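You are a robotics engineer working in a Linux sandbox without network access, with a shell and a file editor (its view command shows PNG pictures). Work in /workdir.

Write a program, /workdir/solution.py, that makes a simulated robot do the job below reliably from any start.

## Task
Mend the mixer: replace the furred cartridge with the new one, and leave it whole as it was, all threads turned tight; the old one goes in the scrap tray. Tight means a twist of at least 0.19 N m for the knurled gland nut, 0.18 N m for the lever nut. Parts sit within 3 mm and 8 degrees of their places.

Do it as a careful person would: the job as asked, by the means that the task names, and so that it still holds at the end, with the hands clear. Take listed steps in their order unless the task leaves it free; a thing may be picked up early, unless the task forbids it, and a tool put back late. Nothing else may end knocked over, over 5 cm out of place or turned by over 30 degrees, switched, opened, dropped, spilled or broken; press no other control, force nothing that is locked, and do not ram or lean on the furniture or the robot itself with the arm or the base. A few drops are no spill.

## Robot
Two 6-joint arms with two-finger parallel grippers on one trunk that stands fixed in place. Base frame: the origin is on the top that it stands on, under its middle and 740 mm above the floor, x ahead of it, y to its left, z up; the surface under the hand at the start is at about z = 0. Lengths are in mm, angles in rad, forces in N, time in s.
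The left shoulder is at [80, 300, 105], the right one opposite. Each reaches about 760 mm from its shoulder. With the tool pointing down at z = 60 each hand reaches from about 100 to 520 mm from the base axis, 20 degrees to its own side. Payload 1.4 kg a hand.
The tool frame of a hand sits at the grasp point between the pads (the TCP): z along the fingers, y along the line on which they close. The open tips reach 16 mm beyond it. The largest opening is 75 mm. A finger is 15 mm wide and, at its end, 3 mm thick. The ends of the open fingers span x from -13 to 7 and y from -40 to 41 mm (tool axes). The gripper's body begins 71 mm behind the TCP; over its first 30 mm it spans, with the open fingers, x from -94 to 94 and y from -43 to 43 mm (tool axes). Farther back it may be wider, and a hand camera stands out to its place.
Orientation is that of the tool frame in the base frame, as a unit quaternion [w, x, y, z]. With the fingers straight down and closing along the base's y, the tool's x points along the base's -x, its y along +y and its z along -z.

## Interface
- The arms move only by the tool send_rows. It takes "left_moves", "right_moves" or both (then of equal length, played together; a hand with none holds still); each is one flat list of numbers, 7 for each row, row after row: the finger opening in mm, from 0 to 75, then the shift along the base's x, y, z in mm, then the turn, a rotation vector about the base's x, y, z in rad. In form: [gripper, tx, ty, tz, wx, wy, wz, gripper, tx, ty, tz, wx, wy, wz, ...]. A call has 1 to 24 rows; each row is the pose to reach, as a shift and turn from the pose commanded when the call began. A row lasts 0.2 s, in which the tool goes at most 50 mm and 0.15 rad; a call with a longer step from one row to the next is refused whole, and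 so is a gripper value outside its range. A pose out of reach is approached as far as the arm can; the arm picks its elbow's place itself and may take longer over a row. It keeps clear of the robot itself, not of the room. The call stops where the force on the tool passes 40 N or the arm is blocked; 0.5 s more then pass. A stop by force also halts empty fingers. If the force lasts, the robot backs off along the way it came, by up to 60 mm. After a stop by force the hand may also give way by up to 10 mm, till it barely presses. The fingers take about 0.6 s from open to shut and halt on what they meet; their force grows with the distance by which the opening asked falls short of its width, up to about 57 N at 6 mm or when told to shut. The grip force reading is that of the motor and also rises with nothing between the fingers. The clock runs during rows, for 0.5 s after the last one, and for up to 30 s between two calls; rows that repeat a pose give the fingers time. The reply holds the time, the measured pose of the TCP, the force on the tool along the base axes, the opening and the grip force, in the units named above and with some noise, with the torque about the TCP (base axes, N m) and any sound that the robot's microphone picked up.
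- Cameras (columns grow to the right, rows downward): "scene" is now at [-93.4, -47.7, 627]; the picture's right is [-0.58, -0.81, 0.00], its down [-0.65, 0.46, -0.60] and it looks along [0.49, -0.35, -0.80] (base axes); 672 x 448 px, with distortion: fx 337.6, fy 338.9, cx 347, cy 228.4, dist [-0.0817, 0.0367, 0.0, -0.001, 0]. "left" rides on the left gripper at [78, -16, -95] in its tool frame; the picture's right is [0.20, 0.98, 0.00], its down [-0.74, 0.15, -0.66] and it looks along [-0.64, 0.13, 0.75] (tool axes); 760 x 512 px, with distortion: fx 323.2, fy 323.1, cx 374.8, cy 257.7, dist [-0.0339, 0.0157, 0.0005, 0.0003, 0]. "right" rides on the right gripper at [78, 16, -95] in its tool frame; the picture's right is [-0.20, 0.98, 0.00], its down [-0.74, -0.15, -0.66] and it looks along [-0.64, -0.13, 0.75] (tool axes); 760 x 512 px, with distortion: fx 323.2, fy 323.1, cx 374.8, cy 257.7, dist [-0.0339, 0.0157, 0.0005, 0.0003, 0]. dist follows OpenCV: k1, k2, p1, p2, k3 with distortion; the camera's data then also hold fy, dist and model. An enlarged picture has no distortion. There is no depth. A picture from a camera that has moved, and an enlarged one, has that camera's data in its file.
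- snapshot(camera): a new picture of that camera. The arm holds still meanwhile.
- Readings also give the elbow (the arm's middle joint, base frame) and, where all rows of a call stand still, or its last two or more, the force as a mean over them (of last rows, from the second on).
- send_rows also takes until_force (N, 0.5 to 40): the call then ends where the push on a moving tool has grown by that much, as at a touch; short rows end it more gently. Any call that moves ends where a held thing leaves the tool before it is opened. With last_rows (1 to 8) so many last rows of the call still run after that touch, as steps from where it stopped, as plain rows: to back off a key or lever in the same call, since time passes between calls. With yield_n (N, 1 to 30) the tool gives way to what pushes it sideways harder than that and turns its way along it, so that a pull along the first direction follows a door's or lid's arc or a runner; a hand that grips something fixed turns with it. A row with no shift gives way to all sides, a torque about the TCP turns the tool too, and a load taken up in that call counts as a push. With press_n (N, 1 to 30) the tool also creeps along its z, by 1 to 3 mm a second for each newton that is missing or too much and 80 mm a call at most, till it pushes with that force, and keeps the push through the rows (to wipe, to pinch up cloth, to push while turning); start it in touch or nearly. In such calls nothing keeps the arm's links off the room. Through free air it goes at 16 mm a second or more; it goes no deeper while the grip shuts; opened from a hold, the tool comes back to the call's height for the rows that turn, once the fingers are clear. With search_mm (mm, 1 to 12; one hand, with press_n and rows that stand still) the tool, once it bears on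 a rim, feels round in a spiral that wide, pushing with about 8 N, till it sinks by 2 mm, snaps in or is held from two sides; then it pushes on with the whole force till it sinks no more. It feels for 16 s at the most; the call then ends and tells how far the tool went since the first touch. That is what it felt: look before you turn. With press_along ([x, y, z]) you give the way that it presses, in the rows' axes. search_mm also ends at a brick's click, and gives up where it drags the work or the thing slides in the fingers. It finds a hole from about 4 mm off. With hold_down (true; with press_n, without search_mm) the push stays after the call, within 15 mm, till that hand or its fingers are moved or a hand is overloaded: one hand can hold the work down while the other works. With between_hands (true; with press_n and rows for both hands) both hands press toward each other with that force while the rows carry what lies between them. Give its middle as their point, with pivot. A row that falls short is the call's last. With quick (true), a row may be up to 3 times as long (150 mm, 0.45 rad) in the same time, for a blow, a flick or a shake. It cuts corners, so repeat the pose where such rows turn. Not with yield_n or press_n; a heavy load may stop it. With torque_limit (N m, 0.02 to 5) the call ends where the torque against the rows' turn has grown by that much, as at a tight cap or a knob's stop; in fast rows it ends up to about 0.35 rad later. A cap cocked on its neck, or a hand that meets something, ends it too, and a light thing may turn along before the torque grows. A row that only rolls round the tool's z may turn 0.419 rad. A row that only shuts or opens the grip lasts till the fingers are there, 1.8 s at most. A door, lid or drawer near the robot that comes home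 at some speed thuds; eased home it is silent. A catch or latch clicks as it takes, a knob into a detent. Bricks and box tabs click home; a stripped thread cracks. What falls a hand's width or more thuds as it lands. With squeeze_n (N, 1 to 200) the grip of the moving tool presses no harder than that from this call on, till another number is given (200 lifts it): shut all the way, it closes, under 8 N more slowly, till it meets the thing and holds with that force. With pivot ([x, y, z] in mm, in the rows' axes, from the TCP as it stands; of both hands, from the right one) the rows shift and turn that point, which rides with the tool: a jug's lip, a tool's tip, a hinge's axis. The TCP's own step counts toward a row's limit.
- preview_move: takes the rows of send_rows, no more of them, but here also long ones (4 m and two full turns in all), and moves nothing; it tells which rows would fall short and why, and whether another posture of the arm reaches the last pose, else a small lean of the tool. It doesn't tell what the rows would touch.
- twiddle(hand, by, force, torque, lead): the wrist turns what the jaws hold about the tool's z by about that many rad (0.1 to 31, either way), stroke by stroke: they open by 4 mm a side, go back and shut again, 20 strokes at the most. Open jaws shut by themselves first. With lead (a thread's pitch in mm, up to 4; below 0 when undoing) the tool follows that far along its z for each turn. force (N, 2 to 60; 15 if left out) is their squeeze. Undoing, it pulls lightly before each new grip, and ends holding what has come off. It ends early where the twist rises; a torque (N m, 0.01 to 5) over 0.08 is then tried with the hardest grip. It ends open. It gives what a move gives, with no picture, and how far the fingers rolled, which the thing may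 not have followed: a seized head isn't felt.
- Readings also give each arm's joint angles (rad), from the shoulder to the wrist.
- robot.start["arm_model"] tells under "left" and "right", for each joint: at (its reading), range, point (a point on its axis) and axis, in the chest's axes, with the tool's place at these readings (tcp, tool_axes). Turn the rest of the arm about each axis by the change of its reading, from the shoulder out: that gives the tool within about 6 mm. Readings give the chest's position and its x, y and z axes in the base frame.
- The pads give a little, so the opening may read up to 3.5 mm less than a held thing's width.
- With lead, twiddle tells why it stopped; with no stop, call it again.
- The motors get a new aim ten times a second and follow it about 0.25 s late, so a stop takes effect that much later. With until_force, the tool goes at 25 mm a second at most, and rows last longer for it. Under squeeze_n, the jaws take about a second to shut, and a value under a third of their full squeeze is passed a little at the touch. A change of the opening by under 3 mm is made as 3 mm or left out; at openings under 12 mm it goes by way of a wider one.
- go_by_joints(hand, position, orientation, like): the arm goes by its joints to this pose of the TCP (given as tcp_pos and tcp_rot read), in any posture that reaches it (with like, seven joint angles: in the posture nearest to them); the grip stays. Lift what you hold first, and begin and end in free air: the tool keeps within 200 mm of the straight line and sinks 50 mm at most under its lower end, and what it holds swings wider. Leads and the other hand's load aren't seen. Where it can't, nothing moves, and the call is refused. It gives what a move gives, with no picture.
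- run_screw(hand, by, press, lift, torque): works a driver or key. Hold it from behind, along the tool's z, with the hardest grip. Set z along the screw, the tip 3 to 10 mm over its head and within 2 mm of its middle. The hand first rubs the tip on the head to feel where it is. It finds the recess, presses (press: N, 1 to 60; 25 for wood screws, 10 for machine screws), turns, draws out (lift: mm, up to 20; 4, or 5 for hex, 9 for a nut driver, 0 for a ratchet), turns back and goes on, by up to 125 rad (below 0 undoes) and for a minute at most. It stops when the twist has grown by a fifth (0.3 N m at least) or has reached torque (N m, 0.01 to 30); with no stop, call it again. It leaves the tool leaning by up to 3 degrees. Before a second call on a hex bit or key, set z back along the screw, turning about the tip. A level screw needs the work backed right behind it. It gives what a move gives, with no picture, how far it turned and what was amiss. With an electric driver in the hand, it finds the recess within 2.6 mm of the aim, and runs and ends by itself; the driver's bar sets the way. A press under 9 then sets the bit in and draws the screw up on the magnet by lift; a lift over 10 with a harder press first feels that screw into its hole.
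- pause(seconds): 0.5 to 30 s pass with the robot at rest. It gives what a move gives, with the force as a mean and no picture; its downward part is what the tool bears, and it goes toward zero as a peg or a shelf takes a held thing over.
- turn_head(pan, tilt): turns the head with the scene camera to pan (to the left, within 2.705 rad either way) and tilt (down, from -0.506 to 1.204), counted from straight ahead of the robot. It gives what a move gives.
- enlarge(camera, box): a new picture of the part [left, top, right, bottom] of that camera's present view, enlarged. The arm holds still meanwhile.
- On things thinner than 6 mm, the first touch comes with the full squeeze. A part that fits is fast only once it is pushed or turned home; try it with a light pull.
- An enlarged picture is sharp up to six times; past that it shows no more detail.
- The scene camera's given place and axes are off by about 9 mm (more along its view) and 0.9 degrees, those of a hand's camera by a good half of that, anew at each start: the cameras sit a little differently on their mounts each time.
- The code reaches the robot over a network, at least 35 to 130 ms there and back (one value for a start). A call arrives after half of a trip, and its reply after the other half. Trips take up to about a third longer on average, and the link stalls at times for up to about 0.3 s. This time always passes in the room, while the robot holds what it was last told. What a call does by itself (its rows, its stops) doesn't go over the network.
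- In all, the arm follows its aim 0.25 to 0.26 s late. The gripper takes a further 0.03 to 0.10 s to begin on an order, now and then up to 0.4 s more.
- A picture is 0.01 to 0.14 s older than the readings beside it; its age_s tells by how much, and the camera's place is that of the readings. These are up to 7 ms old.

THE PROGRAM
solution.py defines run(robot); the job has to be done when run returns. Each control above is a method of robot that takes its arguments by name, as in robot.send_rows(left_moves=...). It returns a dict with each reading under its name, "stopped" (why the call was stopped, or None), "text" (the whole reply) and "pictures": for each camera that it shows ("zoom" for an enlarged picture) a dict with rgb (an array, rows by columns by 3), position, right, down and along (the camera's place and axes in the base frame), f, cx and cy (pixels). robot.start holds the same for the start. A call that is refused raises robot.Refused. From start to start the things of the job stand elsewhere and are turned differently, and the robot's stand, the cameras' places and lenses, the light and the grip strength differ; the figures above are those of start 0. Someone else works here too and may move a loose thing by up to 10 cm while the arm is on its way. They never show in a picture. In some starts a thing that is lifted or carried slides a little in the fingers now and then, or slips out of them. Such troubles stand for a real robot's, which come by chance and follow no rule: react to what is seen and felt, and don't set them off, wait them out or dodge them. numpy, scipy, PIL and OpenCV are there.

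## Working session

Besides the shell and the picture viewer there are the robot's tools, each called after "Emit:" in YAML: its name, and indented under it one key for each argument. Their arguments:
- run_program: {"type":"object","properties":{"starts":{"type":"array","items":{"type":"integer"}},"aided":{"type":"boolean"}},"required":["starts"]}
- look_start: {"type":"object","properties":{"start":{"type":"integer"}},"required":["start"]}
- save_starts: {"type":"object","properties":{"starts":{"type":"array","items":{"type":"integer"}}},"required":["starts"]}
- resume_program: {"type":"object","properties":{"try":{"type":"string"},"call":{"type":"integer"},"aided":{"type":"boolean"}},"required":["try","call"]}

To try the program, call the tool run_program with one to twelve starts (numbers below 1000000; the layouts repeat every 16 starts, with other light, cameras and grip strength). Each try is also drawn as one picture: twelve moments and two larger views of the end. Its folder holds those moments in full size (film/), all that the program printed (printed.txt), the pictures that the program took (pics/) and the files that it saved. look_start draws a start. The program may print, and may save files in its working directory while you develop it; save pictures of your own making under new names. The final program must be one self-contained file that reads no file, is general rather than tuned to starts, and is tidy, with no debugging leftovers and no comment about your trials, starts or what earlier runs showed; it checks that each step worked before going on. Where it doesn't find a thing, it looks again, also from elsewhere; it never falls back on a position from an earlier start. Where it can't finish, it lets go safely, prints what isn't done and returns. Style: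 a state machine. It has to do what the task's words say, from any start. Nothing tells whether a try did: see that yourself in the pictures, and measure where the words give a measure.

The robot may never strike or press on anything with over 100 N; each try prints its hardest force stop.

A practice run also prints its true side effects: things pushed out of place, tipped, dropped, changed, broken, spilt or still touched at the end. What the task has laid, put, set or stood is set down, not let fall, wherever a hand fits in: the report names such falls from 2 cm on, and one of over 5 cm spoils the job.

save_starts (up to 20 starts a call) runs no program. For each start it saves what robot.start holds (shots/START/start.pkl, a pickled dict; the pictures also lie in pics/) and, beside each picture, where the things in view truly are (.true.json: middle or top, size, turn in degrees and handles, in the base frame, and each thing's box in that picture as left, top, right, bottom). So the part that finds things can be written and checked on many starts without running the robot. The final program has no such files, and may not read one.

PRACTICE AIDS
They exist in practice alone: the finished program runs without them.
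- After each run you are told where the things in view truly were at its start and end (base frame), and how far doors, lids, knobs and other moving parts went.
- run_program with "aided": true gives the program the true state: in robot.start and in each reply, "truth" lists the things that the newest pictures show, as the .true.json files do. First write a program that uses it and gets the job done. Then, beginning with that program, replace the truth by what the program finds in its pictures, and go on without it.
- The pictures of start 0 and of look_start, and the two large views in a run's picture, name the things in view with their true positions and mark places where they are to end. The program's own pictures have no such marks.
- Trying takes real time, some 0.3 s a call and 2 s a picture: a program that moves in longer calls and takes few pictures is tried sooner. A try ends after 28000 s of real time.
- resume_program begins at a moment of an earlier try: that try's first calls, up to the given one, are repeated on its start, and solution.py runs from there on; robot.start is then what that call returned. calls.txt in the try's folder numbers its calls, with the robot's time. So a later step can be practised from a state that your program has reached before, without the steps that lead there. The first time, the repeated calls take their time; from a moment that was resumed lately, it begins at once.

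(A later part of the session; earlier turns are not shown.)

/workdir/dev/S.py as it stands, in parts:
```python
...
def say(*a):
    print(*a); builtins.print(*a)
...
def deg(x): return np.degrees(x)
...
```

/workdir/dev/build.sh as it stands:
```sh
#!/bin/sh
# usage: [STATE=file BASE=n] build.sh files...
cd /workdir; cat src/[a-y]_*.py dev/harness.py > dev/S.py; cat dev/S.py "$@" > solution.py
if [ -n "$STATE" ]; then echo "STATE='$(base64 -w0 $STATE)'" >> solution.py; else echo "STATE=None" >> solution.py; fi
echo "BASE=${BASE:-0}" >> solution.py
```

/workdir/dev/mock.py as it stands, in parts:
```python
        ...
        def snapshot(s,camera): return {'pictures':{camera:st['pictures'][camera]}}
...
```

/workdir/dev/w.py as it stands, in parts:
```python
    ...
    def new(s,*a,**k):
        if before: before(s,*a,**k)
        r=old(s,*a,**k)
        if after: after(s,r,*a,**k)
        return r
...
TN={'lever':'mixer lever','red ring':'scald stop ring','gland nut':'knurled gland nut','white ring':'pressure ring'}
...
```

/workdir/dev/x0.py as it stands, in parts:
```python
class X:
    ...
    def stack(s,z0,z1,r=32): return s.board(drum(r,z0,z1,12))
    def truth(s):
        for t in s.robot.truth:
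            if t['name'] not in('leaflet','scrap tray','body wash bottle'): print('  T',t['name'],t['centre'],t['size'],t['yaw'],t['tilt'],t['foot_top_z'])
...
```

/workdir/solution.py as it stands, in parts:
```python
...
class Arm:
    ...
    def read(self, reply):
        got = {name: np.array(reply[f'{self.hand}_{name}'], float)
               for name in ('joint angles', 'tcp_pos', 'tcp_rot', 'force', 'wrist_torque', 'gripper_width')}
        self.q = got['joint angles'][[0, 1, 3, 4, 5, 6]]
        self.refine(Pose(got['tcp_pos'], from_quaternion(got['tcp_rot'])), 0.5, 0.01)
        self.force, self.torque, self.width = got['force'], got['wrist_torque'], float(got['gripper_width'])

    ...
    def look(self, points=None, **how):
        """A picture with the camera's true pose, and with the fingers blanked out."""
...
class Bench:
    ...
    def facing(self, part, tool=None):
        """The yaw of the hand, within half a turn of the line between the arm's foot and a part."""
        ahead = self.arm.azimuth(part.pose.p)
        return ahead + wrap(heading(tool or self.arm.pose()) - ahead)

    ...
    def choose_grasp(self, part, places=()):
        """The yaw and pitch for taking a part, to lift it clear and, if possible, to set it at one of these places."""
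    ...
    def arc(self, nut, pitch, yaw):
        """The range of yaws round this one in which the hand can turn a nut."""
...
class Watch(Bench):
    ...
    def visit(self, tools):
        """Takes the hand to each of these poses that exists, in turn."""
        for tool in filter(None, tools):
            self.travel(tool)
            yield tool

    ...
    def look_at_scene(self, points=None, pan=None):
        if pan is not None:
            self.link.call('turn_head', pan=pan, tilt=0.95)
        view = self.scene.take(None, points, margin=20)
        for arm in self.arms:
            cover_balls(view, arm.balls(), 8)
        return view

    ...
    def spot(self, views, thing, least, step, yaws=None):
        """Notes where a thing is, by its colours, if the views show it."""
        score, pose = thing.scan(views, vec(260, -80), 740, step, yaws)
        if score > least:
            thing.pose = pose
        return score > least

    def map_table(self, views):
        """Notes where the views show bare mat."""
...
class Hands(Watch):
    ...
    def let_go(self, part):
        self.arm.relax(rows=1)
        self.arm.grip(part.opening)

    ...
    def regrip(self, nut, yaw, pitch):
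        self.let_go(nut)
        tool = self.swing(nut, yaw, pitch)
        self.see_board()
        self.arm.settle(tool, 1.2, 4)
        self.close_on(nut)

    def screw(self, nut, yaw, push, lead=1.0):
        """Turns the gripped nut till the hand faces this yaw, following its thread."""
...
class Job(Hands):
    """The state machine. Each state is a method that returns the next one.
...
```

```bash
cd /workdir && sed -n 1,110p src/g_bench.py; grep -n "class Eye" -A48 src/*.py | cut -d- -f3- | head -70; grep -n "class Link" -A30 src/*.py | head -40
```

```text
# ---------------------------------------------------------------- what is known, and what follows from it

TOP = 123.0          # height of the cartridge's stud when it is seated
SAFE = 95.0          # height at which the hand passes over loose parts
STEEP = 0.7          # pitch of the hand, either way, between which it rights a toppled part
PITCHES = (-0.2, -0.3, -0.1, -0.4, -0.5, -0.6, -0.75, -0.9)
ROLLS = np.arange(-1.8, 1.81, 0.2)


def best_option(options, clearance, enough=22.0):
    """The merit and the choice of the best pair of a cost and a choice; merit is clearance less cost."""
    best = (-1000.0, None)
    for cost, choice in sorted(options, key=lambda option: option[0]):
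        if enough - cost <= best[0]:
            break
        gap = clearance(choice)
        if gap > 2 and min(gap, enough) - cost > best[0]:
            best = (min(gap, enough) - cost, choice)
    return best


def carriage(part, grip):
    """The tool's pose over the place where it sets a part down. Rather than lay the hand flat, the part leans."""
    tool = grip.inverse()
    return on_rim(part, -max(pitch_of(tool) - STEEP, 0) * tool.R[:, 1]) @ tool


class Bench:
    """Where things are, and the choice of poses for the working arm.

    `stack` lists the parts on the mixer from the bottom up, and `wanted` those that it is to end with.
    `grip` is the pose of the held part in the tool's frame. `free` tells for each of the table's `cells`
    how far it lies inside the bare mat.
    """

    def __init__(self, robot):
        self.link = Link(robot)
        self.arms = [Arm(self.link, hand) for hand in SIDE]
        self.mixer, self.tray, self.leaflet, self.bottle = mixer_body(), scrap_tray(), leaflet(), bottle()
        self.parts = mixer_parts()
        *self.stack, self.new = self.parts
        self.old, self.wanted = self.stack[0], [self.new, *self.stack[1:]]
        self.postures = [posture for part in self.parts for posture in part.postures]
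        self.room = Room()
        self.room.things += [self.mixer, self.tray, self.leaflet, self.bottle, *self.postures]
        self.arm = self.held = self.grip = self.cells = self.free = None

    def held_pose(self):
        return self.arm.pose() @ self.grip

    def load(self):
        return self.held and (self.held, self.grip)

    def span(self):
        return self.arm.width if self.held else 75

    def near(self, part, point, radius=130):
        """The other parts round a point, and the mixer's body if it is there."""
        return [thing for thing in [self.mixer, *self.postures]
                if thing not in part.whole.postures and thing.pose and apart(thing.pose.p, point) < radius]

    def toppled(self):
        return next((part for part in self.postures if part.pose and (part.righted or leans(part.pose))), None)

    def seat(self, part):
        """Where a part belongs; what goes on the spindle goes where the spindle is."""
        board = self.mixer.pose
        if part is self.new or part.pitch > 1 or self.new not in self.stack:
            return board.raised(part.seat)
        axis = self.new.pose([0, 0, part.seat - self.new.seat])
        twist = part.period / (2 * np.pi) * wrap(self.new.pose.yaw - board.yaw, np.pi)
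        return Pose([*axis[:2], part.seat], turn_z(board.yaw + twist))

    def floor_under(self, point):
        """The point below this one on the table or on the mixer's board."""
        on_board = self.mixer.solids[0].distance(self.mixer.pose.inverse()(point) * [1, 1, 0] + 5 * UP) < 0
        return point * [1, 1, 0] + 10 * on_board * UP

    def tray_places(self):
        middle = self.tray.pose.p * [1, 1, 0] + 4 * UP
        return [Pose(middle + self.tray.pose.R @ shift) for shift in [np.zeros(3), *block((-18, 18), (-18, 18), (0,))]]

    def clear_height(self, part):
        """How far a part rises from its seat to be clear of what is left of the mixer."""
        return 10 + (56 if part in (self.old, self.new) else TOP) - part.seat

    def hover_height(self, part):
        return max(part.pose.p[2] + part.height, TOP * (part in self.stack)) + 16

    def facing(self, part, tool=None):
        """The yaw of the hand, within half a turn of the line between the arm's foot and a part."""
        ahead = self.arm.azimuth(part.pose.p)
        return ahead + wrap(heading(tool or self.arm.pose()) - ahead)

    def awkwardness(self, arm):
        base = arm_base(arm.hand)
        cost = abs(apart(self.mixer.pose.p, base) - 330)
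        cost += sum(0.5 * max(apart(thing.pose.p, base) - 480, 0) for thing in (self.tray, self.new) if thing.pose)
        return cost + (100 if self.leaflet.pose and self.leaflet.distance(base) < 200 else 0)

    def is_free(self, tool):
        away = apart(tool.p, arm_base(self.arm.hand)) > 175
        return away and self.room.clearance(self.arm, [tool], self.span(), load=self.load()) > 15

    def vantage(self, point, height, extent, roll=0.0):
        """A free pose from which the hand's camera sees the table so far round this point, or as much as it can."""
        yaw, best = self.arm.azimuth(point) + roll, max(extent - 65 + 0.23 * height, 0)
        tools = (hand_at(point * [1, 1, 0] + turn_z(yaw) @ vec(-back, 0, height), yaw, pitch)
src/d_arm.py:22:class Eye:
    """One camera: takes pictures, whole or enlarged, and balances their colours."""

    def __init__(self, link, name):
        self.link, self.name = link, name
        self.first = View(link.start['pictures'][name])
        self.gain = self.first.balance(np.ones(3, np.float32))

    def take(self, pose=None, points=None, margin=12.0, most=4.0):
        """A picture from the camera at this pose, enlarged up to `most` times around the points if given."""
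        picture, whole = None, self.first.size
        if points is not None:
            pixels = np.clip(self.first.pixels(points, pose), 0, whole)
            size = whole * max(((np.ptp(pixels, axis=0) + 2 * margin) / whole).max(), 1 / most)
            if size[0] < 0.8 * whole[0]:
                corner = np.clip((pixels.min(0) + pixels.max(0) - size) / 2, 0, whole - size)
                box = np.r_[corner, corner + size].round().tolist()
                picture = self.link.call('enlarge', camera=self.name, box=box)['pictures']['zoom']
        view = View(picture or self.link.call('snapshot', camera=self.name)['pictures'][self.name])
        self.gain = view.balance(self.gain)
        return view


class Arm:
    """One arm. It learns from its camera where the hand truly is, and leads its joints through their friction.

    `error` holds the six joints' offsets, the shift of the arm's foot, the camera's shift and turn on its
    mount, and the six joints' present play; `spread` is its covariance. `aim` is what the motors were last told.
    """

    PLAY = vec(3.0, 1.5, 1.5, 2.5, 2.5, 2.5) * 1e-3
    FRICTION = vec(7, 6.7, 15.3, 6.5, 9.4, 8) * 1e-3
    PULSE_NOISE = vec(1.2, 1.8, 1.8, 1.2, 1.2, 2.0) * 1e-3
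    STIFFNESS = vec(80, 80, 80, 5, 5, 5)
    LAG_ROWS = vec(0, 0, 0, 1.1, 1.1, 1.0)

    def __init__(self, link, hand):
        self.link, self.hand = link, hand
        self.eye = Eye(link, hand)
        self.read(link.start)
        self.told_mount = forward(hand, self.q).inverse() @ self.eye.first.pose
        self.error = np.zeros(21)
        self.spread = np.diag(np.r_[[0.03] * 6, 12, 12, 1.5, [7] * 3, [0.011] * 3, self.PLAY] ** 2)
        self.breakaway = np.array([vec(4, 5, 5, 8, 7, 4), vec(4, 3, 4, 8, 7, 4)]) * 1e-3
        self.aim, self.seen_at, self.sense = self.q, self.q, np.zeros(6)
        self.opening, self.burden, self.adrift = 75.0, 0.0, False

    # Where the hand is.

src/d_arm.py:9:class Link:
src/d_arm.py-10-    """The robot, with its refusals turned into Trouble."""
src/d_arm.py-11-
src/d_arm.py-12-    def __init__(self, robot):
src/d_arm.py-13-        self.robot, self.start = robot, robot.start
src/d_arm.py-14-
src/d_arm.py-15-    def call(self, name, **arguments):
src/d_arm.py-16-        try:
src/d_arm.py-17-            return getattr(self.robot, name)(**arguments)
src/d_arm.py-18-        except self.robot.Refused as refusal:
src/d_arm.py-19-            raise Trouble(f'{name} was refused: {refusal}')
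src/d_arm.py-20-
src/d_arm.py-21-
src/d_arm.py-22-class Eye:
src/d_arm.py-23-    """One camera: takes pictures, whole or enlarged, and balances their colours."""
src/d_arm.py-24-
src/d_arm.py-25-    def __init__(self, link, name):
src/d_arm.py-26-        self.link, self.name = link, name
src/d_arm.py-27-        self.first = View(link.start['pictures'][name])
src/d_arm.py-28-        self.gain = self.first.balance(np.ones(3, np.float32))
src/d_arm.py-29-
src/d_arm.py-30-    def take(self, pose=None, points=None, margin=12.0, most=4.0):
src/d_arm.py-31-        """A picture from the camera at this pose, enlarged up to `most` times around the points if given."""
src/d_arm.py-32-        picture, whole = None, self.first.size
src/d_arm.py-33-        if points is not None:
src/d_arm.py-34-            pixels = np.clip(self.first.pixels(points, pose), 0, whole)
src/d_arm.py-35-            size = whole * max(((np.ptp(pixels, axis=0) + 2 * margin) / whole).max(), 1 / most)
src/d_arm.py-36-            if size[0] < 0.8 * whole[0]:
src/d_arm.py-37-                corner = np.clip((pixels.min(0) + pixels.max(0) - size) / 2, 0, whole - size)
src/d_arm.py-38-                box = np.r_[corner, corner + size].round().tolist()
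src/d_arm.py-39-                picture = self.link.call('enlarge', camera=self.name, box=box)['pictures']['zoom']
```

```bash
cd /workdir && cat > dev/exp_audit.py <<'EOF'


def _survey(j):
    close=[j.arm.look() for _ in j.visit(map(j.lookout,(-0.3,0.6,1.5)))]
    far=[j.look_at_scene()]
    for thing,least,step in (j.tray,0.4,4.0),(j.bottle,0.3,5.0):
        if not j.spot(close,thing,least,step,None): j.spot(far,thing,least,step,None)
    j.new.pose=None
    j.map_table(close+far)
    return j.chore_done
_survey.__name__='survey'
Job.survey=_survey
_undo=Job.undo
def _audit(j):
    nut,arm=j.stack[-1],j.arm
    if getattr(nut,'audited',0): return _undo(j)
    nut.audited=1
    middle,pitch=j.choose_grasp(nut); low,high=j.arc(nut,pitch,middle)
    j.regrip(nut,low,pitch)
    name=TN.get(nut.name,nut.name); out=[]; y0=j.facing(nut)
    def ty():
        arm.look(); t=REC[0].truth.get(name); return t and t['yaw']
    say('AUDIT',nut.name,'true yaw',ty(),'torque at rest %.2f'%arm.torque[2])
    goal=y0
    for i in range(60):
        goal=max(goal,j.facing(nut))+(0.03 if i<22 else 0.12)
        if goal>high: break
        j.screw(nut,goal,0.0)
        out.append('%.0f:%.2f:%s'%(deg(j.facing(nut)-y0),arm.torque[2],ty() if i%2 else ''))
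    say('  hand deg:torque:true yaw ',' '.join(out))
    if nut.pitch>1: j.let_go(nut); return None
    return _undo(j)
_audit.__name__='undo'
Job.undo=_audit
_run=run
class Again:
    def __init__(s,robot):
        s.r=robot; s.Refused=robot.Refused; pics={}
        for c in 'scene','left','right':
            r=robot.snapshot(camera=c); pics[c]=r['pictures'][c]
        s.start={**robot.start,**r,'pictures':pics}
    def __getattr__(s,n): return getattr(s.r,n)
def run(robot): _run(Again(robot))
EOF
dev/build.sh dev/w.py dev/exp_audit.py && python3 -c "import ast;ast.parse(open('solution.py').read())" && for s in 304 305 306 309 310 311 312 313 315 317 318 319; do echo $s $(tail -1 runs/036_start$s/calls.txt); done
```

```text
304 795 1152.8 s send_rows
305 903 1383.6 s send_rows
306 887 1298.1 s send_rows
309 864 1252.1 s send_rows
310 812 1142.9 s send_rows
311 848 1190.6 s send_rows
312 885 1290.7 s send_rows
313 822 1212.6 s send_rows
315 931 1276.3 s send_rows
317 832 1251.8 s send_rows
318 1000 1411.8 s send_rows
319 796 1164.1 s send_rows
```

Emit:
resume_program:
  try: "036_start315"
  call: 931
  aided: true

```text
start 315: the program ran to its end; ended at 1805 s after 441 calls; force stops 0; side effects: none; picture: runs/037_start315/film.png
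truly, at the start (base frame, mm): new cartridge middle [344.0, 11.0, 45.0], turned 168.0 degrees; chrome sleeve middle [198.0, 85.0, 69.0], turned -45.0 degrees; mixer lever middle [178.0, 65.0, 108.0], turned -45.0 degrees; lever nut middle [198.0, 85.0, 124.0], turned -45.0 degrees; scrap tray top [403.0, -148.0, 4.0], turned -45.0 degrees; leaflet middle [391.0, 330.0, 133.0], turned -46.0 degrees; scrap tray middle [403.0, -148.0, 13.0], turned -45.0 degrees; body wash bottle middle [456.0, -477.0, 52.0], turned -36.0 degrees
truly, at the end (base frame, mm): new cartridge middle [198.0, 85.0, 79.0], turned 136.0 degrees; scald stop ring middle [114.0, 0.0, 5.0], turned -48.0 degrees; chrome sleeve middle [302.0, -52.0, 29.0], turned -67.0 degrees; mixer lever middle [219.0, -128.0, 8.0], turned -44.0 degrees; knurled gland nut middle [198.0, 85.0, 68.0], turned -145.0 degrees; lever nut middle [126.0, -48.0, 8.0], turned 19.0 degrees; leaflet middle [391.0, 330.0, 133.0], turned -46.0 degrees; scrap tray middle [403.0, -148.0, 13.0], turned -45.0 degrees
AUDIT lever nut true yaw -164.0 torque at rest 0.04
  hand deg:torque:true yaw  1:-0.09: 2:-0.26:-162.0 3:-0.24: 5:-0.22:-159.0 7:-0.28: 9:-0.26:-155.0 11:-0.19: 12:-0.21:-152.0 14:-0.17: 16:-0.20:-149.0 17:-0.27: 19:-0.24:-146.0 21:-0.21: 22:-0.20:-142.0 24:-0.22: 26:-0.24:-139.0 28:-0.18: 30:-0.26:-136.0 31:-0.24: 33:-0.15:-132.0 34:-0.27: 37:-0.27:-129.0 43:-0.17: 50:-0.15:-115.0 57:-0.17: 64:-0.16:-101.0 71:-0.12: 78:-0.20:-87.0 85:-0.12: 92:-0.09:-74.0 99:-0.14: 106:-0.11:-60.0 113:-0.16:
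[109] TROUBLE the fingers missed the lever nut ['_audit', 'undo', 'regrip', 'close_on']
AUDIT gland nut true yaw 34.0 torque at rest 0.01
  hand deg:torque:true yaw  1:-0.30: 1:-0.34:34.0 3:-0.37: 5:-0.30:38.0 7:-0.27: 8:-0.30:41.0 12:-0.14: 12:-0.20:45.0 14:-0.25: 16:-0.22:48.0 18:-0.18: 20:-0.18:52.0 22:-0.16: 23:-0.10:56.0 26:-0.08: 27:-0.05:60.0 29:-0.06: 30:-0.08:63.0 33:-0.08: 35:-0.08:68.0 36:-0.08: 38:-0.07:70.0 45:-0.09: 52:-0.03:85.0 59:-0.03: 66:-0.07:99.0 72:-0.11: 80:-0.09:112.0 86:-0.04: 93:-0.08:126.0 100:-0.07: 107:-0.09:139.0 114:-0.11: 121:-0.04:153.0 127:-0.05: 134:-0.03:167.0 141:-0.10: 148:-0.06:-179.0 155:-0.05: 162:-0.07:-165.0 169:-0.03: 176:-0.07:-151.0 183:-0.07:
end [438] grip 70 -> 69.8 [210.76  83.85  61.82] F [2.1 2.  0.9] T [ 0.    0.02 -0.01]
```

Emit:
run_program:
  starts: [315,304]
  aided: true

```text
start 315: the program ran to its end; ended at 389 s after 322 calls; force stops 0; side effects: none; picture: runs/038_start315/film.png
truly, at the start (base frame, mm): new cartridge middle [344.0, 11.0, 45.0], turned 168.0 degrees; chrome sleeve middle [198.0, 85.0, 69.0], turned -45.0 degrees; mixer lever middle [178.0, 65.0, 108.0], turned -45.0 degrees; lever nut middle [198.0, 85.0, 124.0], turned -45.0 degrees; scrap tray top [403.0, -148.0, 4.0], turned -45.0 degrees; leaflet middle [391.0, 330.0, 133.0], turned -46.0 degrees; scrap tray middle [403.0, -148.0, 13.0], turned -45.0 degrees; body wash bottle middle [456.0, -477.0, 52.0], turned -36.0 degrees
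truly, at the end (base frame, mm): new cartridge middle [344.0, 11.0, 45.0], turned 168.0 degrees; pressure ring middle [197.0, 85.0, 78.0], turned -43.0 degrees; scald stop ring middle [117.0, 4.0, 5.0], turned -48.0 degrees; chrome sleeve middle [319.0, -50.0, 29.0], turned -71.0 degrees; mixer lever middle [229.0, -120.0, 8.0], turned -44.0 degrees; knurled gland nut middle [198.0, 85.0, 68.0], turned 132.0 degrees; lever nut middle [140.0, -56.0, 8.0], turned 45.0 degrees; furred cartridge middle [198.0, 85.0, 79.0], turned -44.0 degrees; leaflet middle [391.0, 330.0, 133.0], turned -46.0 degrees; scrap tray middle [403.0, -148.0, 13.0], turned -45.0 degrees
AUDIT lever nut true yaw -45.0 torque at rest -0.02
  hand deg:torque:true yaw  1:-0.12: 2:-0.06:-42.0 4:-0.15: 6:-0.15:-39.0 8:-0.14: 9:-0.10:-36.0 11:-0.16: 13:-0.12:-32.0 15:-0.15: 17:-0.15:-29.0 19:-0.17: 20:-0.12:-25.0 22:-0.11: 23:-0.13:-22.0 25:-0.21: 27:-0.13:-19.0 28:-0.16: 30:-0.14:-16.0 32:-0.19: 34:-0.10:-12.0 36:-0.13: 37:-0.15:-9.0 44:-0.13: 51:-0.13:5.0 58:-0.09: 65:-0.17:19.0 72:-0.10: 79:-0.12:33.0 86:-0.07: 93:-0.08:47.0 100:-0.05: 107:-0.11:60.0 114:-0.08:
AUDIT gland nut true yaw -45.0 torque at rest -0.04
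  hand deg:torque:true yaw  0:-0.35: 2:-0.37:-43.0 3:-0.38: 5:-0.39:-40.0 7:-0.35: 9:-0.33:-36.0 10:-0.33: 13:-0.27:-32.0 14:-0.29: 16:-0.26:-29.0 18:-0.24: 20:-0.23:-25.0 21:-0.18: 23:-0.18:-22.0 25:-0.14: 27:-0.06:-18.0 29:-0.06: 30:-0.11:-15.0 33:-0.08: 34:-0.09:-11.0 36:-0.05: 38:-0.07:-7.0 45:-0.05: 51:-0.02:7.0 59:-0.08: 66:-0.08:21.0 72:-0.10: 79:-0.07:34.0 86:-0.05: 93:-0.08:48.0 100:-0.09: 107:-0.08:62.0 114:-0.08: 120:-0.08:76.0 128:-0.07: 134:-0.10:89.0 141:-0.03: 148:-0.07:103.0 155:-0.08: 163:-0.06:117.0 170:-0.06: 177:-0.09:132.0
end [319] grip 70 -> 70.2 [213.57  87.48  67.78] F [0.4 3.1 1.8] T [-0.03  0.01  0.  ]

start 304: the program ran to its end; ended at 396 s after 321 calls; force stops 0; side effects: none; picture: runs/038_start304/film.png
truly, at the start (base frame, mm): new cartridge middle [136.0, -95.0, 45.0], turned -165.0 degrees; chrome sleeve middle [250.0, -80.0, 69.0], turned -90.0 degrees; mixer lever middle [222.0, -80.0, 108.0], turned -90.0 degrees; lever nut middle [250.0, -80.0, 124.0], turned -90.0 degrees; scrap tray top [318.0, -307.0, 4.0], turned 112.0 degrees; scrap tray middle [318.0, -307.0, 13.0], turned 112.0 degrees; leaflet middle [544.0, -32.0, 133.0], turned -84.0 degrees
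truly, at the end (base frame, mm): new cartridge middle [136.0, -95.0, 45.0], turned -165.0 degrees; pressure ring middle [250.0, -81.0, 78.0], turned -88.0 degrees; scald stop ring middle [386.0, -186.0, 5.0], turned -118.0 degrees; chrome sleeve middle [136.0, -34.0, 29.0], turned -89.0 degrees; mixer lever middle [138.0, 66.0, 8.0], turned -10.0 degrees; knurled gland nut middle [250.0, -80.0, 68.0], turned 129.0 degrees; furred cartridge middle [250.0, -80.0, 79.0], turned -88.0 degrees; scrap tray top [318.0, -307.0, 4.0], turned 112.0 degrees; scrap tray middle [318.0, -307.0, 13.0], turned 112.0 degrees; leaflet middle [544.0, -32.0, 133.0], turned -84.0 degrees
AUDIT lever nut true yaw -90.0 torque at rest 0.00
  hand deg:torque:true yaw  1:-0.16: 3:-0.18:-87.0 4:-0.19: 7:-0.13:-84.0 8:-0.16: 10:-0.12:-80.0 11:-0.16: 13:-0.14:-77.0 15:-0.19: 17:-0.14:-73.0 18:-0.19: 20:-0.14:-70.0 22:-0.15: 24:-0.09:-66.0 25:-0.10: 26:-0.16:-64.0 29:-0.16: 31:-0.15:-60.0 32:-0.16: 34:-0.16:-56.0 35:-0.16: 37:-0.21:-53.0 44:-0.07: 51:-0.12:-39.0 58:-0.08: 65:-0.10:-25.0 72:-0.09: 79:-0.11:-11.0 86:-0.06: 93:-0.11:3.0 100:-0.06: 107:-0.09:16.0 113:-0.09: 120:-0.06:30.0 127:-0.10: 134:-0.11:44.0 141:-0.06: 148:-0.06:58.0 155:-0.06: 162:-0.09:72.0 169:-0.05: 176:-0.03:85.0 183:-0.05: 190:-0.04:99.0 197:-0.04: 203:-0.06:113.0 210:-0.04: 217:-0.03:127.0
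AUDIT gland nut true yaw -90.0 torque at rest -0.02
  hand deg:torque:true yaw  -0:-0.39: 2:-0.41:-89.0 3:-0.40: 5:-0.38:-85.0 7:-0.39: 9:-0.32:-82.0 10:-0.31: 12:-0.24:-78.0 14:-0.26: 16:-0.26:-74.0 18:-0.23: 20:-0.22:-70.0 22:-0.18: 24:-0.17:-67.0 25:-0.12: 27:-0.13:-63.0 29:-0.06: 30:-0.10:-59.0 33:-0.10: 34:-0.08:-56.0 36:-0.06: 37:-0.07:-52.0 45:-0.10: 52:-0.06:-38.0 59:-0.09: 66:-0.09:-25.0 73:-0.11: 80:-0.04:-11.0 87:-0.09: 94:-0.09:3.0 101:-0.06: 108:-0.10:17.0 115:-0.06: 121:-0.10:31.0 129:-0.08: 135:-0.08:45.0 142:-0.01: 150:-0.12:59.0 157:-0.09: 164:-0.12:73.0 171:-0.05: 178:-0.08:87.0 185:-0.04: 192:-0.04:101.0 199:-0.03: 205:-0.10:115.0 212:-0.05: 219:-0.10:129.0
end [318] grip 70 -> 69.9 [248.48 -74.75  67.83] F [-0.3  0.2  0.5] T [-0.02  0.01 -0.04]
```

Emit:
resume_program:
  try: "036_start304"
  call: 795
  aided: true

```text
start 304: the program ran to its end; ended at 1645 s after 391 calls; force stops 0; side effects: none; picture: runs/039_start304/film.png
truly, at the start (base frame, mm): new cartridge middle [136.0, -95.0, 45.0], turned -165.0 degrees; chrome sleeve middle [250.0, -80.0, 69.0], turned -90.0 degrees; mixer lever middle [222.0, -80.0, 108.0], turned -90.0 degrees; lever nut middle [250.0, -80.0, 124.0], turned -90.0 degrees; scrap tray top [318.0, -307.0, 4.0], turned 112.0 degrees; scrap tray middle [318.0, -307.0, 13.0], turned 112.0 degrees; leaflet middle [544.0, -32.0, 133.0], turned -84.0 degrees
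truly, at the end (base frame, mm): new cartridge middle [250.0, -80.0, 79.0], turned 89.0 degrees; pressure ring middle [250.0, -80.0, 78.0], turned -92.0 degrees; scald stop ring middle [133.0, -47.0, 5.0], turned -85.0 degrees; chrome sleeve middle [394.0, -186.0, 29.0], turned -122.0 degrees; mixer lever middle [137.0, 69.0, 8.0], turned -13.0 degrees; knurled gland nut middle [250.0, -80.0, 68.0], turned -151.0 degrees; furred cartridge middle [319.0, -310.0, 49.0], turned -142.0 degrees; scrap tray top [318.0, -307.0, 4.0], turned 112.0 degrees; scrap tray middle [318.0, -307.0, 13.0], turned 112.0 degrees; leaflet middle [544.0, -32.0, 133.0], turned -84.0 degrees
AUDIT lever nut true yaw -159.0 torque at rest 0.06
  hand deg:torque:true yaw  1:-0.10: 2:-0.11:-157.0 3:-0.27: 5:-0.22:-154.0 7:-0.21: 8:-0.24:-151.0 10:-0.26: 12:-0.22:-148.0 14:-0.22: 15:-0.25:-144.0 17:-0.24: 19:-0.26:-141.0 20:-0.21: 22:-0.21:-138.0 24:-0.23: 25:-0.25:-135.0 28:-0.26: 29:-0.19:-131.0 31:-0.23: 33:-0.20:-128.0 35:-0.19: 36:-0.26:-125.0 43:-0.20: 50:-0.16:-111.0 57:-0.14: 64:-0.17:-97.0 71:-0.17: 78:-0.17:-84.0 85:-0.14: 92:-0.17:-70.0 98:-0.14: 105:-0.14:-56.0 112:-0.14: 119:-0.11:-43.0 126:-0.15: 133:-0.09:-29.0 140:-0.12: 147:-0.13:-15.0 153:-0.17: 161:-0.13:-2.0 167:-0.11: 174:-0.17:12.0 181:-0.08: 188:-0.09:25.0 195:-0.11: 202:-0.08:39.0 208:-0.08: 215:-0.02:53.0
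AUDIT gland nut true yaw -13.0 torque at rest 0.01
  hand deg:torque:true yaw  0:-0.09: 1:-0.37:-12.0 2:-0.37: 4:-0.38:-9.0 6:-0.31: 8:-0.29:-5.0 10:-0.23: 11:-0.25:-2.0 13:-0.19: 15:-0.21:2.0 17:-0.17: 19:-0.12:6.0 21:-0.08: 23:-0.07:10.0 24:-0.07: 26:-0.06:14.0 28:-0.07: 30:-0.07:17.0 31:-0.08: 33:-0.05:21.0 35:-0.06: 37:-0.07:24.0 44:-0.09: 51:-0.09:38.0 58:-0.09: 65:-0.11:52.0 71:-0.08: 78:-0.08:66.0 85:-0.07: 92:-0.07:80.0 99:-0.06: 106:-0.08:93.0 113:-0.05: 120:-0.03:107.0 126:-0.09: 133:-0.07:121.0 140:-0.09: 147:-0.05:134.0 154:-0.05: 161:-0.03:148.0 168:-0.09: 174:-0.06:162.0 181:-0.08: 188:-0.06:175.0 195:-0.02: 202:-0.10:-171.0 209:-0.06: 215:-0.05:-157.0 222:-0.08:
end [388] grip 70 -> 70.2 [240.17 -73.78  61.95] F [1.7 1.1 1.3] T [-0.03  0.03  0.07]
```

```bash
cd /workdir && cp dev/solution_run036.py solution.py && cat src/*.py | cmp - solution.py && echo restored
ls runs | tail -6; grep -n "def arc" -A22 src/g_bench.py; grep -n "lever nut" -B1 -A4 src/c_things.py; grep -n "THREAD" src/*.py
```

```text
restored
036_start318
036_start319
037_start315
038_start304
038_start315
039_start304
193:    def arc(self, nut, pitch, yaw):
194-        """The range of yaws round this one in which the hand can turn a nut."""
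195-        pinch, ends = self.mixer.pose(UP * (nut.seat + nut.hold)), [yaw, yaw]
196-
197-        def is_free(yaw):
198-            tools = [hand_at(pinch + UP * dz, yaw, pitch) for dz in (-1, 5)]
199-            return self.room.clearance(self.arm, tools, nut.opening, [self.mixer, *self.stack], 0.08) > 15
200-
201-        for i, step in enumerate((-0.1, 0.1)):
202-            while abs(ends[i] - self.arm.azimuth(pinch)) < 2.5 and is_free(ends[i] + step):
203-                ends[i] += step
204-        return ends
205-
206-    def turning_pitch(self, nut):
207-        """The pitch of the hand that gives long strokes at a nut."""
208-        ahead = self.arm.azimuth(self.mixer.pose.p)
209-        return max((-0.2, -0.3, -0.4), key=lambda pitch: np.ptp(self.arc(nut, pitch, ahead)) + 3 * pitch)
210-
211-    def parking_place(self, part):
212-        """A free place on the mat, near the mixer and well apart from everything else."""
213-        cells, free = self.cells[::2, ::2].reshape(-1, 3), self.free[::2, ::2].ravel()
214-        middle = part.corners.mean(0) * [1, 1, 0] * (part.period > np.pi)
215-        radius, out = apart(part.corners, middle).max(), apart(cells, arm_base(self.arm.hand))
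296-        lever(),
297:        Part('lever nut', [Drum(12.9, 0, 16, 3.2, 0, 4.2)], is_dark,
298-             seat=116, hold=8.3, width=25.5, weight=0.1, gates=(7,), squeeze=60, falls=2, pitch=1.0),
299-        new_cartridge()]
300-
301-
src/c_things.py:206:THREAD = 2 * np.pi * 3
src/c_things.py:225:        self.wound, self.tight = THREAD, True
src/j_job.py:246:            if nut.wound > THREAD + 4 * np.pi:
src/j_job.py:257:        if nut.wound < THREAD - 2 * np.pi:
```

```bash
cd /workdir && cat > dev/exp_loop.py <<'EOF'


def _loop(j):
    nut,arm=j.stack[-1],j.arm
    middle,pitch=j.choose_grasp(nut); low,high=j.arc(nut,pitch,middle)
    name=TN.get(nut.name,nut.name)
    def ty():
        arm.look(); t=REC[0].truth.get(name); return t and t['yaw']
    j.regrip(nut,low,pitch)
    first=ty(); turned=[0.0,first]
    def angle():
        y=ty()
        if y is None: return 999
        turned[0]-=(y-turned[1]+180)%360-180; turned[1]=y
        return turned[0]
    def go(step,stop,push):
        out=[]; top=0
        for i in range(120):
            goal=j.facing(nut)+step
            if not low<=goal<=high: break
            j.screw(nut,goal,push); t=arm.torque[2]
            out.append('%.0f:%.2f'%(angle(),t)); top=max(top,t)
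            if stop(i,t): break
        say('  step %.2f (true deg tighter than at start: reading) '%step+' '.join(out))
        return top
    j.screw(nut,high,-1.0); say('undone to',angle())
    go(-0.2,lambda i,t:False,-2.0)
    for _ in range(3):
        j.regrip(nut,high,pitch)
        if go(-0.06,lambda i,t:t>0.85,-2.0)>0.85: break
    j.regrip(nut,low,pitch); say('at rest',angle(),arm.torque[2])
    go(0.04,lambda i,t:i>10,0.0)
    go(0.2,lambda i,t:False,0.0)
    j.let_go(nut)
_loop.__name__='undo'
Job.undo=_loop
EOF
dev/build.sh dev/w.py dev/exp_loop.py && python3 -c "import ast;ast.parse(open('solution.py').read())"
```

```text
(no output)
```

Emit:
run_program:
  starts: [315,304,310]
  aided: true

```text
start 315: the program ran to its end; ended at 528 s after 694 calls; force stops 0; side effects: none; picture: runs/040_start315/film.png
truly, at the start (base frame, mm): new cartridge middle [344.0, 11.0, 45.0], turned 168.0 degrees; chrome sleeve middle [198.0, 85.0, 69.0], turned -45.0 degrees; mixer lever middle [178.0, 65.0, 108.0], turned -45.0 degrees; lever nut middle [198.0, 85.0, 124.0], turned -45.0 degrees; scrap tray top [403.0, -148.0, 4.0], turned -45.0 degrees; leaflet middle [391.0, 330.0, 133.0], turned -46.0 degrees; scrap tray middle [403.0, -148.0, 13.0], turned -45.0 degrees; body wash bottle middle [456.0, -477.0, 52.0], turned -36.0 degrees
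truly, at the end (base frame, mm): new cartridge middle [344.0, 11.0, 45.0], turned 168.0 degrees; chrome sleeve middle [198.0, 85.0, 69.0], turned -45.0 degrees; mixer lever middle [178.0, 65.0, 108.0], turned -45.0 degrees; lever nut middle [198.0, 85.0, 124.0], turned -68.0 degrees; scrap tray top [403.0, -148.0, 4.0], turned -45.0 degrees; leaflet middle [391.0, 330.0, 133.0], turned -46.0 degrees; scrap tray middle [403.0, -148.0, 13.0], turned -45.0 degrees
 130:0.49 130:0.57 130:0.56 130:0.52 130:0.57 130:0.54 130:0.52 130:0.52 130:0.53 130:0.54 130:0.49 130:0.49 130:0.48 130:0.43 130:0.44 130:0.37 130:0.34 130:0.38 130:0.31 130:0.38 130:0.44 130:0.46 130:0.51 130:0.51 130:0.55 130:0.52 130:0.53 130:0.57 130:0.62 130:0.57 130:0.60 130:0.54 130:0.53 130:0.59 130:0.46 130:0.57 130:0.55 130:0.56 130:0.54 130:0.57 130:0.52 130:0.55 130:0.63 130:0.57 130:0.63 130:0.58 130:0.65 130:0.55 130:0.54 130:0.62 130:0.51 130:0.59 130:0.57 130:0.63 130:0.59 130:0.64 130:0.53 130:0.66 130:0.59 130:0.61 130:0.60 130:0.62 130:0.55 130:0.61 130:0.53 130:0.58 130:0.56 130:0.58 130:0.53 130:0.59 130:0.58 130:0.62 130:0.58 130:0.62 130:0.56 130:0.64 130:0.55 130:0.63 130:0.57 130:0.63 130:0.54 130:0.64 130:0.55 130:0.63 130:0.52 130:0.66 130:0.63 130:0.58 130:0.59 130:0.61 130:0.58 130:0.63 130:0.60 130:0.61 130:0.59 130:0.65 130:0.54 130:0.52 130:0.43 130:0.47 130:0.48 130:0.52 130:0.49 130:0.53 130:0.53
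  step -0.06 (true deg tighter than at start: reading) 130:0.53 130:0.57 130:0.57 130:0.54 130:0.59 130:0.51 130:0.56 130:0.51 130:0.54 130:0.56 130:0.50 130:0.48 130:0.57 130:0.54 130:0.49 130:0.36 130:0.47 130:0.50 130:0.50 130:0.49 130:0.42 130:0.46 130:0.46 130:0.51 130:0.50 130:0.51 130:0.57 130:0.50 130:0.57 130:0.58 130:0.63 130:0.60 130:0.62 130:0.58 130:0.67 130:0.57 130:0.59 130:0.66 130:0.64 130:0.62 130:0.59 130:0.62 130:0.62 130:0.61 130:0.63 130:0.63 130:0.62 130:0.62 130:0.53 130:0.64 130:0.61 130:0.62 130:0.61 130:0.62 130:0.57 130:0.54 130:0.58 130:0.57 130:0.60 130:0.57 130:0.63 130:0.61 130:0.64 130:0.61 130:0.54 130:0.55 130:0.61 130:0.60 130:0.66 130:0.57 130:0.60 130:0.56 130:0.58 130:0.58 130:0.61 130:0.55 130:0.60 130:0.47 130:0.49 130:0.52 130:0.48 130:0.48 130:0.43 130:0.35 130:0.39 130:0.33 130:0.35 130:0.35 130:0.37 130:0.45 130:0.53 130:0.53 130:0.53 130:0.53 130:0.55 130:0.57 130:0.57 130:0.58 130:0.59 130:0.63 130:0.56 130:0.55 130:0.55 130:0.56 130:0.52 130:0.60 130:0.49 130:0.52 130:0.55 130:0.52 130:0.58 130:0.57 130:0.42 130:0.36 130:0.35 130:0.36 130:0.41 130:0.47 130:0.47 130:0.44
at rest 130.0 0.07
  step 0.04 (true deg tighter than at start: reading) 129:-0.21 128:-0.26 127:-0.26 126:-0.27 124:-0.23 123:-0.23 122:-0.31 121:-0.27 121:-0.22 120:-0.29 119:-0.24 118:-0.29
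  step 0.20 (true deg tighter than at start: reading) 107:-0.19 97:-0.24 86:-0.16 76:-0.12 65:-0.18 55:-0.18 44:-0.17 34:-0.18 23:-0.14
end [694] grip 46 -> 45.5 [212.17  87.38 123.8 ] F [-1.8 -3.3 -1.7] T [ 0.04  0.   -0.01]

start 304: the program ran to its end; ended at 720 s after 882 calls; force stops 0; side effects: none; picture: runs/040_start304/film.png
truly, at the start (base frame, mm): new cartridge middle [136.0, -95.0, 45.0], turned -165.0 degrees; chrome sleeve middle [250.0, -80.0, 69.0], turned -90.0 degrees; mixer lever middle [222.0, -80.0, 108.0], turned -90.0 degrees; lever nut middle [250.0, -80.0, 124.0], turned -90.0 degrees; scrap tray top [318.0, -307.0, 4.0], turned 112.0 degrees; scrap tray middle [318.0, -307.0, 13.0], turned 112.0 degrees; leaflet middle [544.0, -32.0, 133.0], turned -84.0 degrees
truly, at the end (base frame, mm): new cartridge middle [136.0, -95.0, 45.0], turned -165.0 degrees; chrome sleeve middle [250.0, -80.0, 69.0], turned -90.0 degrees; mixer lever middle [222.0, -80.0, 108.0], turned -91.0 degrees; lever nut middle [250.0, -80.0, 125.0], turned 4.0 degrees; scrap tray top [318.0, -307.0, 4.0], turned 112.0 degrees; scrap tray middle [318.0, -307.0, 13.0], turned 112.0 degrees; leaflet middle [544.0, -32.0, 133.0], turned -84.0 degrees
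2 480:0.61 480:0.58 480:0.60 480:0.58 480:0.67 480:0.60 480:0.63 480:0.55 480:0.60 480:0.58 480:0.57 480:0.64 480:0.62 480:0.48 480:0.60 480:0.65 480:0.60 480:0.59 480:0.59 480:0.53 480:0.59 480:0.55 480:0.56 480:0.57 480:0.59 480:0.59 480:0.53 480:0.53 480:0.60 480:0.52 480:0.55 480:0.59 480:0.52 480:0.57 480:0.61 480:0.58 480:0.53 480:0.53 480:0.51 480:0.49 480:0.50 480:0.46 480:0.41 480:0.40 480:0.38 480:0.44 480:0.47 480:0.51 480:0.54 480:0.51 480:0.52 480:0.52 480:0.52 480:0.51 480:0.49 480:0.59 480:0.61 480:0.52 480:0.52 480:0.62 480:0.57 480:0.54 480:0.53 480:0.55 480:0.61 480:0.67 480:0.57 480:0.54 480:0.64 480:0.54 480:0.56 480:0.54 480:0.52 480:0.65 480:0.57 480:0.51 480:0.57 480:0.51 480:0.53 480:0.57 480:0.57 480:0.59 480:0.61 480:0.58 480:0.53 480:0.59 480:0.55 480:0.55 480:0.57 480:0.51 480:0.60 480:0.53 480:0.55 480:0.54
  step -0.06 (true deg tighter than at start: reading) 480:0.52 480:0.55 480:0.54 480:0.56 480:0.58 480:0.59 480:0.64 480:0.55 480:0.60 480:0.50 480:0.59 480:0.55 480:0.60 480:0.58 480:0.61 480:0.57 480:0.63 480:0.60 480:0.59 480:0.61 480:0.61 480:0.57 480:0.54 480:0.58 480:0.59 480:0.56 480:0.61 480:0.60 480:0.55 480:0.63 480:0.48 480:0.61 480:0.52 480:0.56 480:0.55 480:0.55 480:0.57 480:0.56 480:0.56 480:0.54 480:0.47 480:0.51 480:0.50 480:0.50 480:0.47 480:0.43 480:0.37 480:0.41 480:0.35 480:0.49 480:0.43 480:0.49 480:0.48 480:0.49 480:0.55 480:0.55 480:0.61 480:0.58 480:0.53 480:0.58 480:0.64 480:0.56 480:0.59 480:0.53 480:0.50 480:0.58 480:0.61 480:0.62 480:0.51 480:0.61 480:0.65 480:0.58 480:0.58 480:0.60 480:0.65 480:0.65 480:0.57 480:0.66 480:0.59 480:0.56 480:0.63 480:0.61 480:0.61 480:0.48 480:0.61 480:0.60 480:0.58 480:0.61 480:0.59 480:0.59 480:0.59 480:0.59 480:0.56 480:0.61 480:0.59 480:0.61 480:0.60 480:0.58 480:0.55 480:0.63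 480:0.60 480:0.54 480:0.52 480:0.57 480:0.62 480:0.56 480:0.56 480:0.53 480:0.55 480:0.55 480:0.50 480:0.56 480:0.56 480:0.53 480:0.53 480:0.53 480:0.56 480:0.52 480:0.55 480:0.59
at rest 480.0 0.06
  step 0.04 (true deg tighter than at start: reading) 479:-0.17 478:-0.22 476:-0.23 475:-0.29 474:-0.20 472:-0.20 471:-0.20 470:-0.26 469:-0.23 468:-0.20 466:-0.25 465:-0.23
  step 0.20 (true deg tighter than at start: reading) 455:-0.26 444:-0.19 433:-0.22 422:-0.16 412:-0.22 401:-0.19 390:-0.18 379:-0.20 368:-0.16 357:-0.11 346:-0.14 335:-0.12 324:-0.08 312:-0.18 300:-0.16 289:-0.10 278:-0.11 266:-0.12
end [882] grip 46 -> 45.4 [248.59 -75.23 124.49] F [-0.7  0.  -0.3] T [ 0.02  0.08 -0.04]

start 310: the program ran to its end; ended at 670 s after 871 calls; force stops 0; side effects: none; picture: runs/040_start310/film.png
truly, at the start (base frame, mm): new cartridge middle [236.0, 4.0, 45.0], turned 140.0 degrees; chrome sleeve middle [350.0, 120.0, 69.0], turned -90.0 degrees; mixer lever middle [322.0, 120.0, 108.0], turned -90.0 degrees; lever nut middle [350.0, 120.0, 124.0], turned -90.0 degrees; scrap tray top [330.0, -190.0, 4.0], turned -90.0 degrees; scrap tray middle [330.0, -190.0, 13.0], turned -90.0 degrees; body wash bottle middle [135.0, -460.0, 52.0], turned -81.0 degrees; leaflet middle [606.0, 35.0, 133.0], turned -78.0 degrees
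truly, at the end (base frame, mm): new cartridge middle [236.0, 4.0, 45.0], turned 140.0 degrees; chrome sleeve middle [350.0, 120.0, 69.0], turned -90.0 degrees; mixer lever middle [321.0, 120.0, 108.0], turned -90.0 degrees; lever nut middle [350.0, 120.0, 125.0], turned -23.0 degrees; scrap tray top [330.0, -190.0, 4.0], turned -90.0 degrees; scrap tray middle [330.0, -190.0, 13.0], turned -90.0 degrees; leaflet middle [606.0, 35.0, 133.0], turned -78.0 degrees; body wash bottle middle [135.0, -460.0, 52.0], turned -81.0 degrees
:0.30 466:0.43 466:0.39 466:0.48 466:0.49 467:0.51 467:0.60 467:0.58 467:0.56 467:0.55 467:0.63 467:0.59 467:0.65 467:0.56 467:0.59 467:0.56 467:0.62 467:0.57 467:0.62 467:0.56 467:0.58 467:0.55 467:0.56 467:0.56 467:0.55 467:0.58 467:0.58 467:0.50 467:0.64 467:0.57 467:0.58 467:0.55 467:0.56 467:0.59 467:0.58 467:0.60 467:0.58 467:0.57 467:0.56 467:0.55 466:0.53 466:0.52 466:0.46 466:0.43 466:0.42 466:0.35 466:0.31 466:0.31 466:0.26 466:0.34 466:0.48 467:0.52 467:0.55 467:0.53 467:0.54 467:0.58 467:0.53 467:0.56 467:0.61 467:0.58 467:0.53 467:0.55 467:0.54 466:0.58 467:0.53 467:0.60 466:0.55 466:0.53 467:0.59 466:0.52 467:0.55 467:0.55 467:0.59 467:0.59 467:0.55 466:0.54 467:0.54 467:0.59 467:0.57 466:0.52 466:0.54 466:0.55 466:0.56 467:0.59 466:0.53 467:0.56 467:0.60 466:0.55 467:0.62 467:0.56 467:0.60 466:0.50 467:0.57 466:0.50 466:0.56 466:0.54 466:0.52 467:0.51
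  step -0.06 (true deg tighter than at start: reading) 466:0.46 466:0.56 466:0.48 466:0.49 466:0.51 466:0.48 466:0.48 466:0.50 466:0.49 466:0.53 466:0.54 466:0.51 466:0.47 466:0.38 466:0.39 466:0.44 466:0.43 466:0.40 466:0.41 466:0.45 466:0.40 466:0.42 466:0.48 467:0.53 467:0.63 467:0.59 467:0.62 467:0.61 467:0.61 467:0.60 467:0.56 467:0.57 467:0.63 467:0.63 467:0.60 467:0.60 467:0.64 467:0.61 467:0.68 467:0.58 467:0.58 467:0.62 466:0.51 467:0.56 467:0.58 467:0.60 467:0.54 466:0.55 467:0.59 467:0.64 467:0.61 467:0.62 467:0.63 467:0.60 467:0.57 467:0.58 467:0.55 467:0.59 467:0.57 467:0.59 467:0.61 467:0.60 467:0.60 467:0.56 467:0.56 467:0.53 467:0.53 467:0.54 466:0.46 466:0.50 466:0.47 466:0.46 466:0.40 466:0.41 466:0.38 466:0.30 466:0.27 466:0.35 466:0.48 466:0.43 466:0.45 467:0.49 467:0.51 467:0.52 467:0.57 467:0.56 467:0.57 467:0.57 467:0.57 467:0.60 467:0.54 467:0.58 467:0.58 467:0.55 467:0.59 467:0.56 467:0.59 467:0.54 467:0.57 467:0.59 467:0.53 467:0.60 467:0.54 467:0.57 467:0.57 467:0.58 467:0.62 467:0.56 467:0.50 466:0.47 467:0.53 467:0.55 466:0.41 466:0.40 466:0.38 466:0.43 466:0.41 466:0.44 466:0.41 466:0.46
at rest 466.0 0.0
  step 0.04 (true deg tighter than at start: reading) 465:-0.22 464:-0.22 463:-0.26 462:-0.28 461:-0.27 460:-0.25 459:-0.25 458:-0.25 457:-0.27 457:-0.24 456:-0.30 455:-0.27
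  step 0.20 (true deg tighter than at start: reading) 445:-0.22 434:-0.16 423:-0.20 413:-0.13 402:-0.20 391:-0.21 381:-0.14 370:-0.20 359:-0.12 348:-0.19 337:-0.11 326:-0.12 315:-0.13 304:-0.10 293:-0.13
end [871] grip 46 -> 45.6 [351.84 120.75 123.34] F [-1.9  0.7 -1.1] T [ 0.01 -0.01 -0.01]
```

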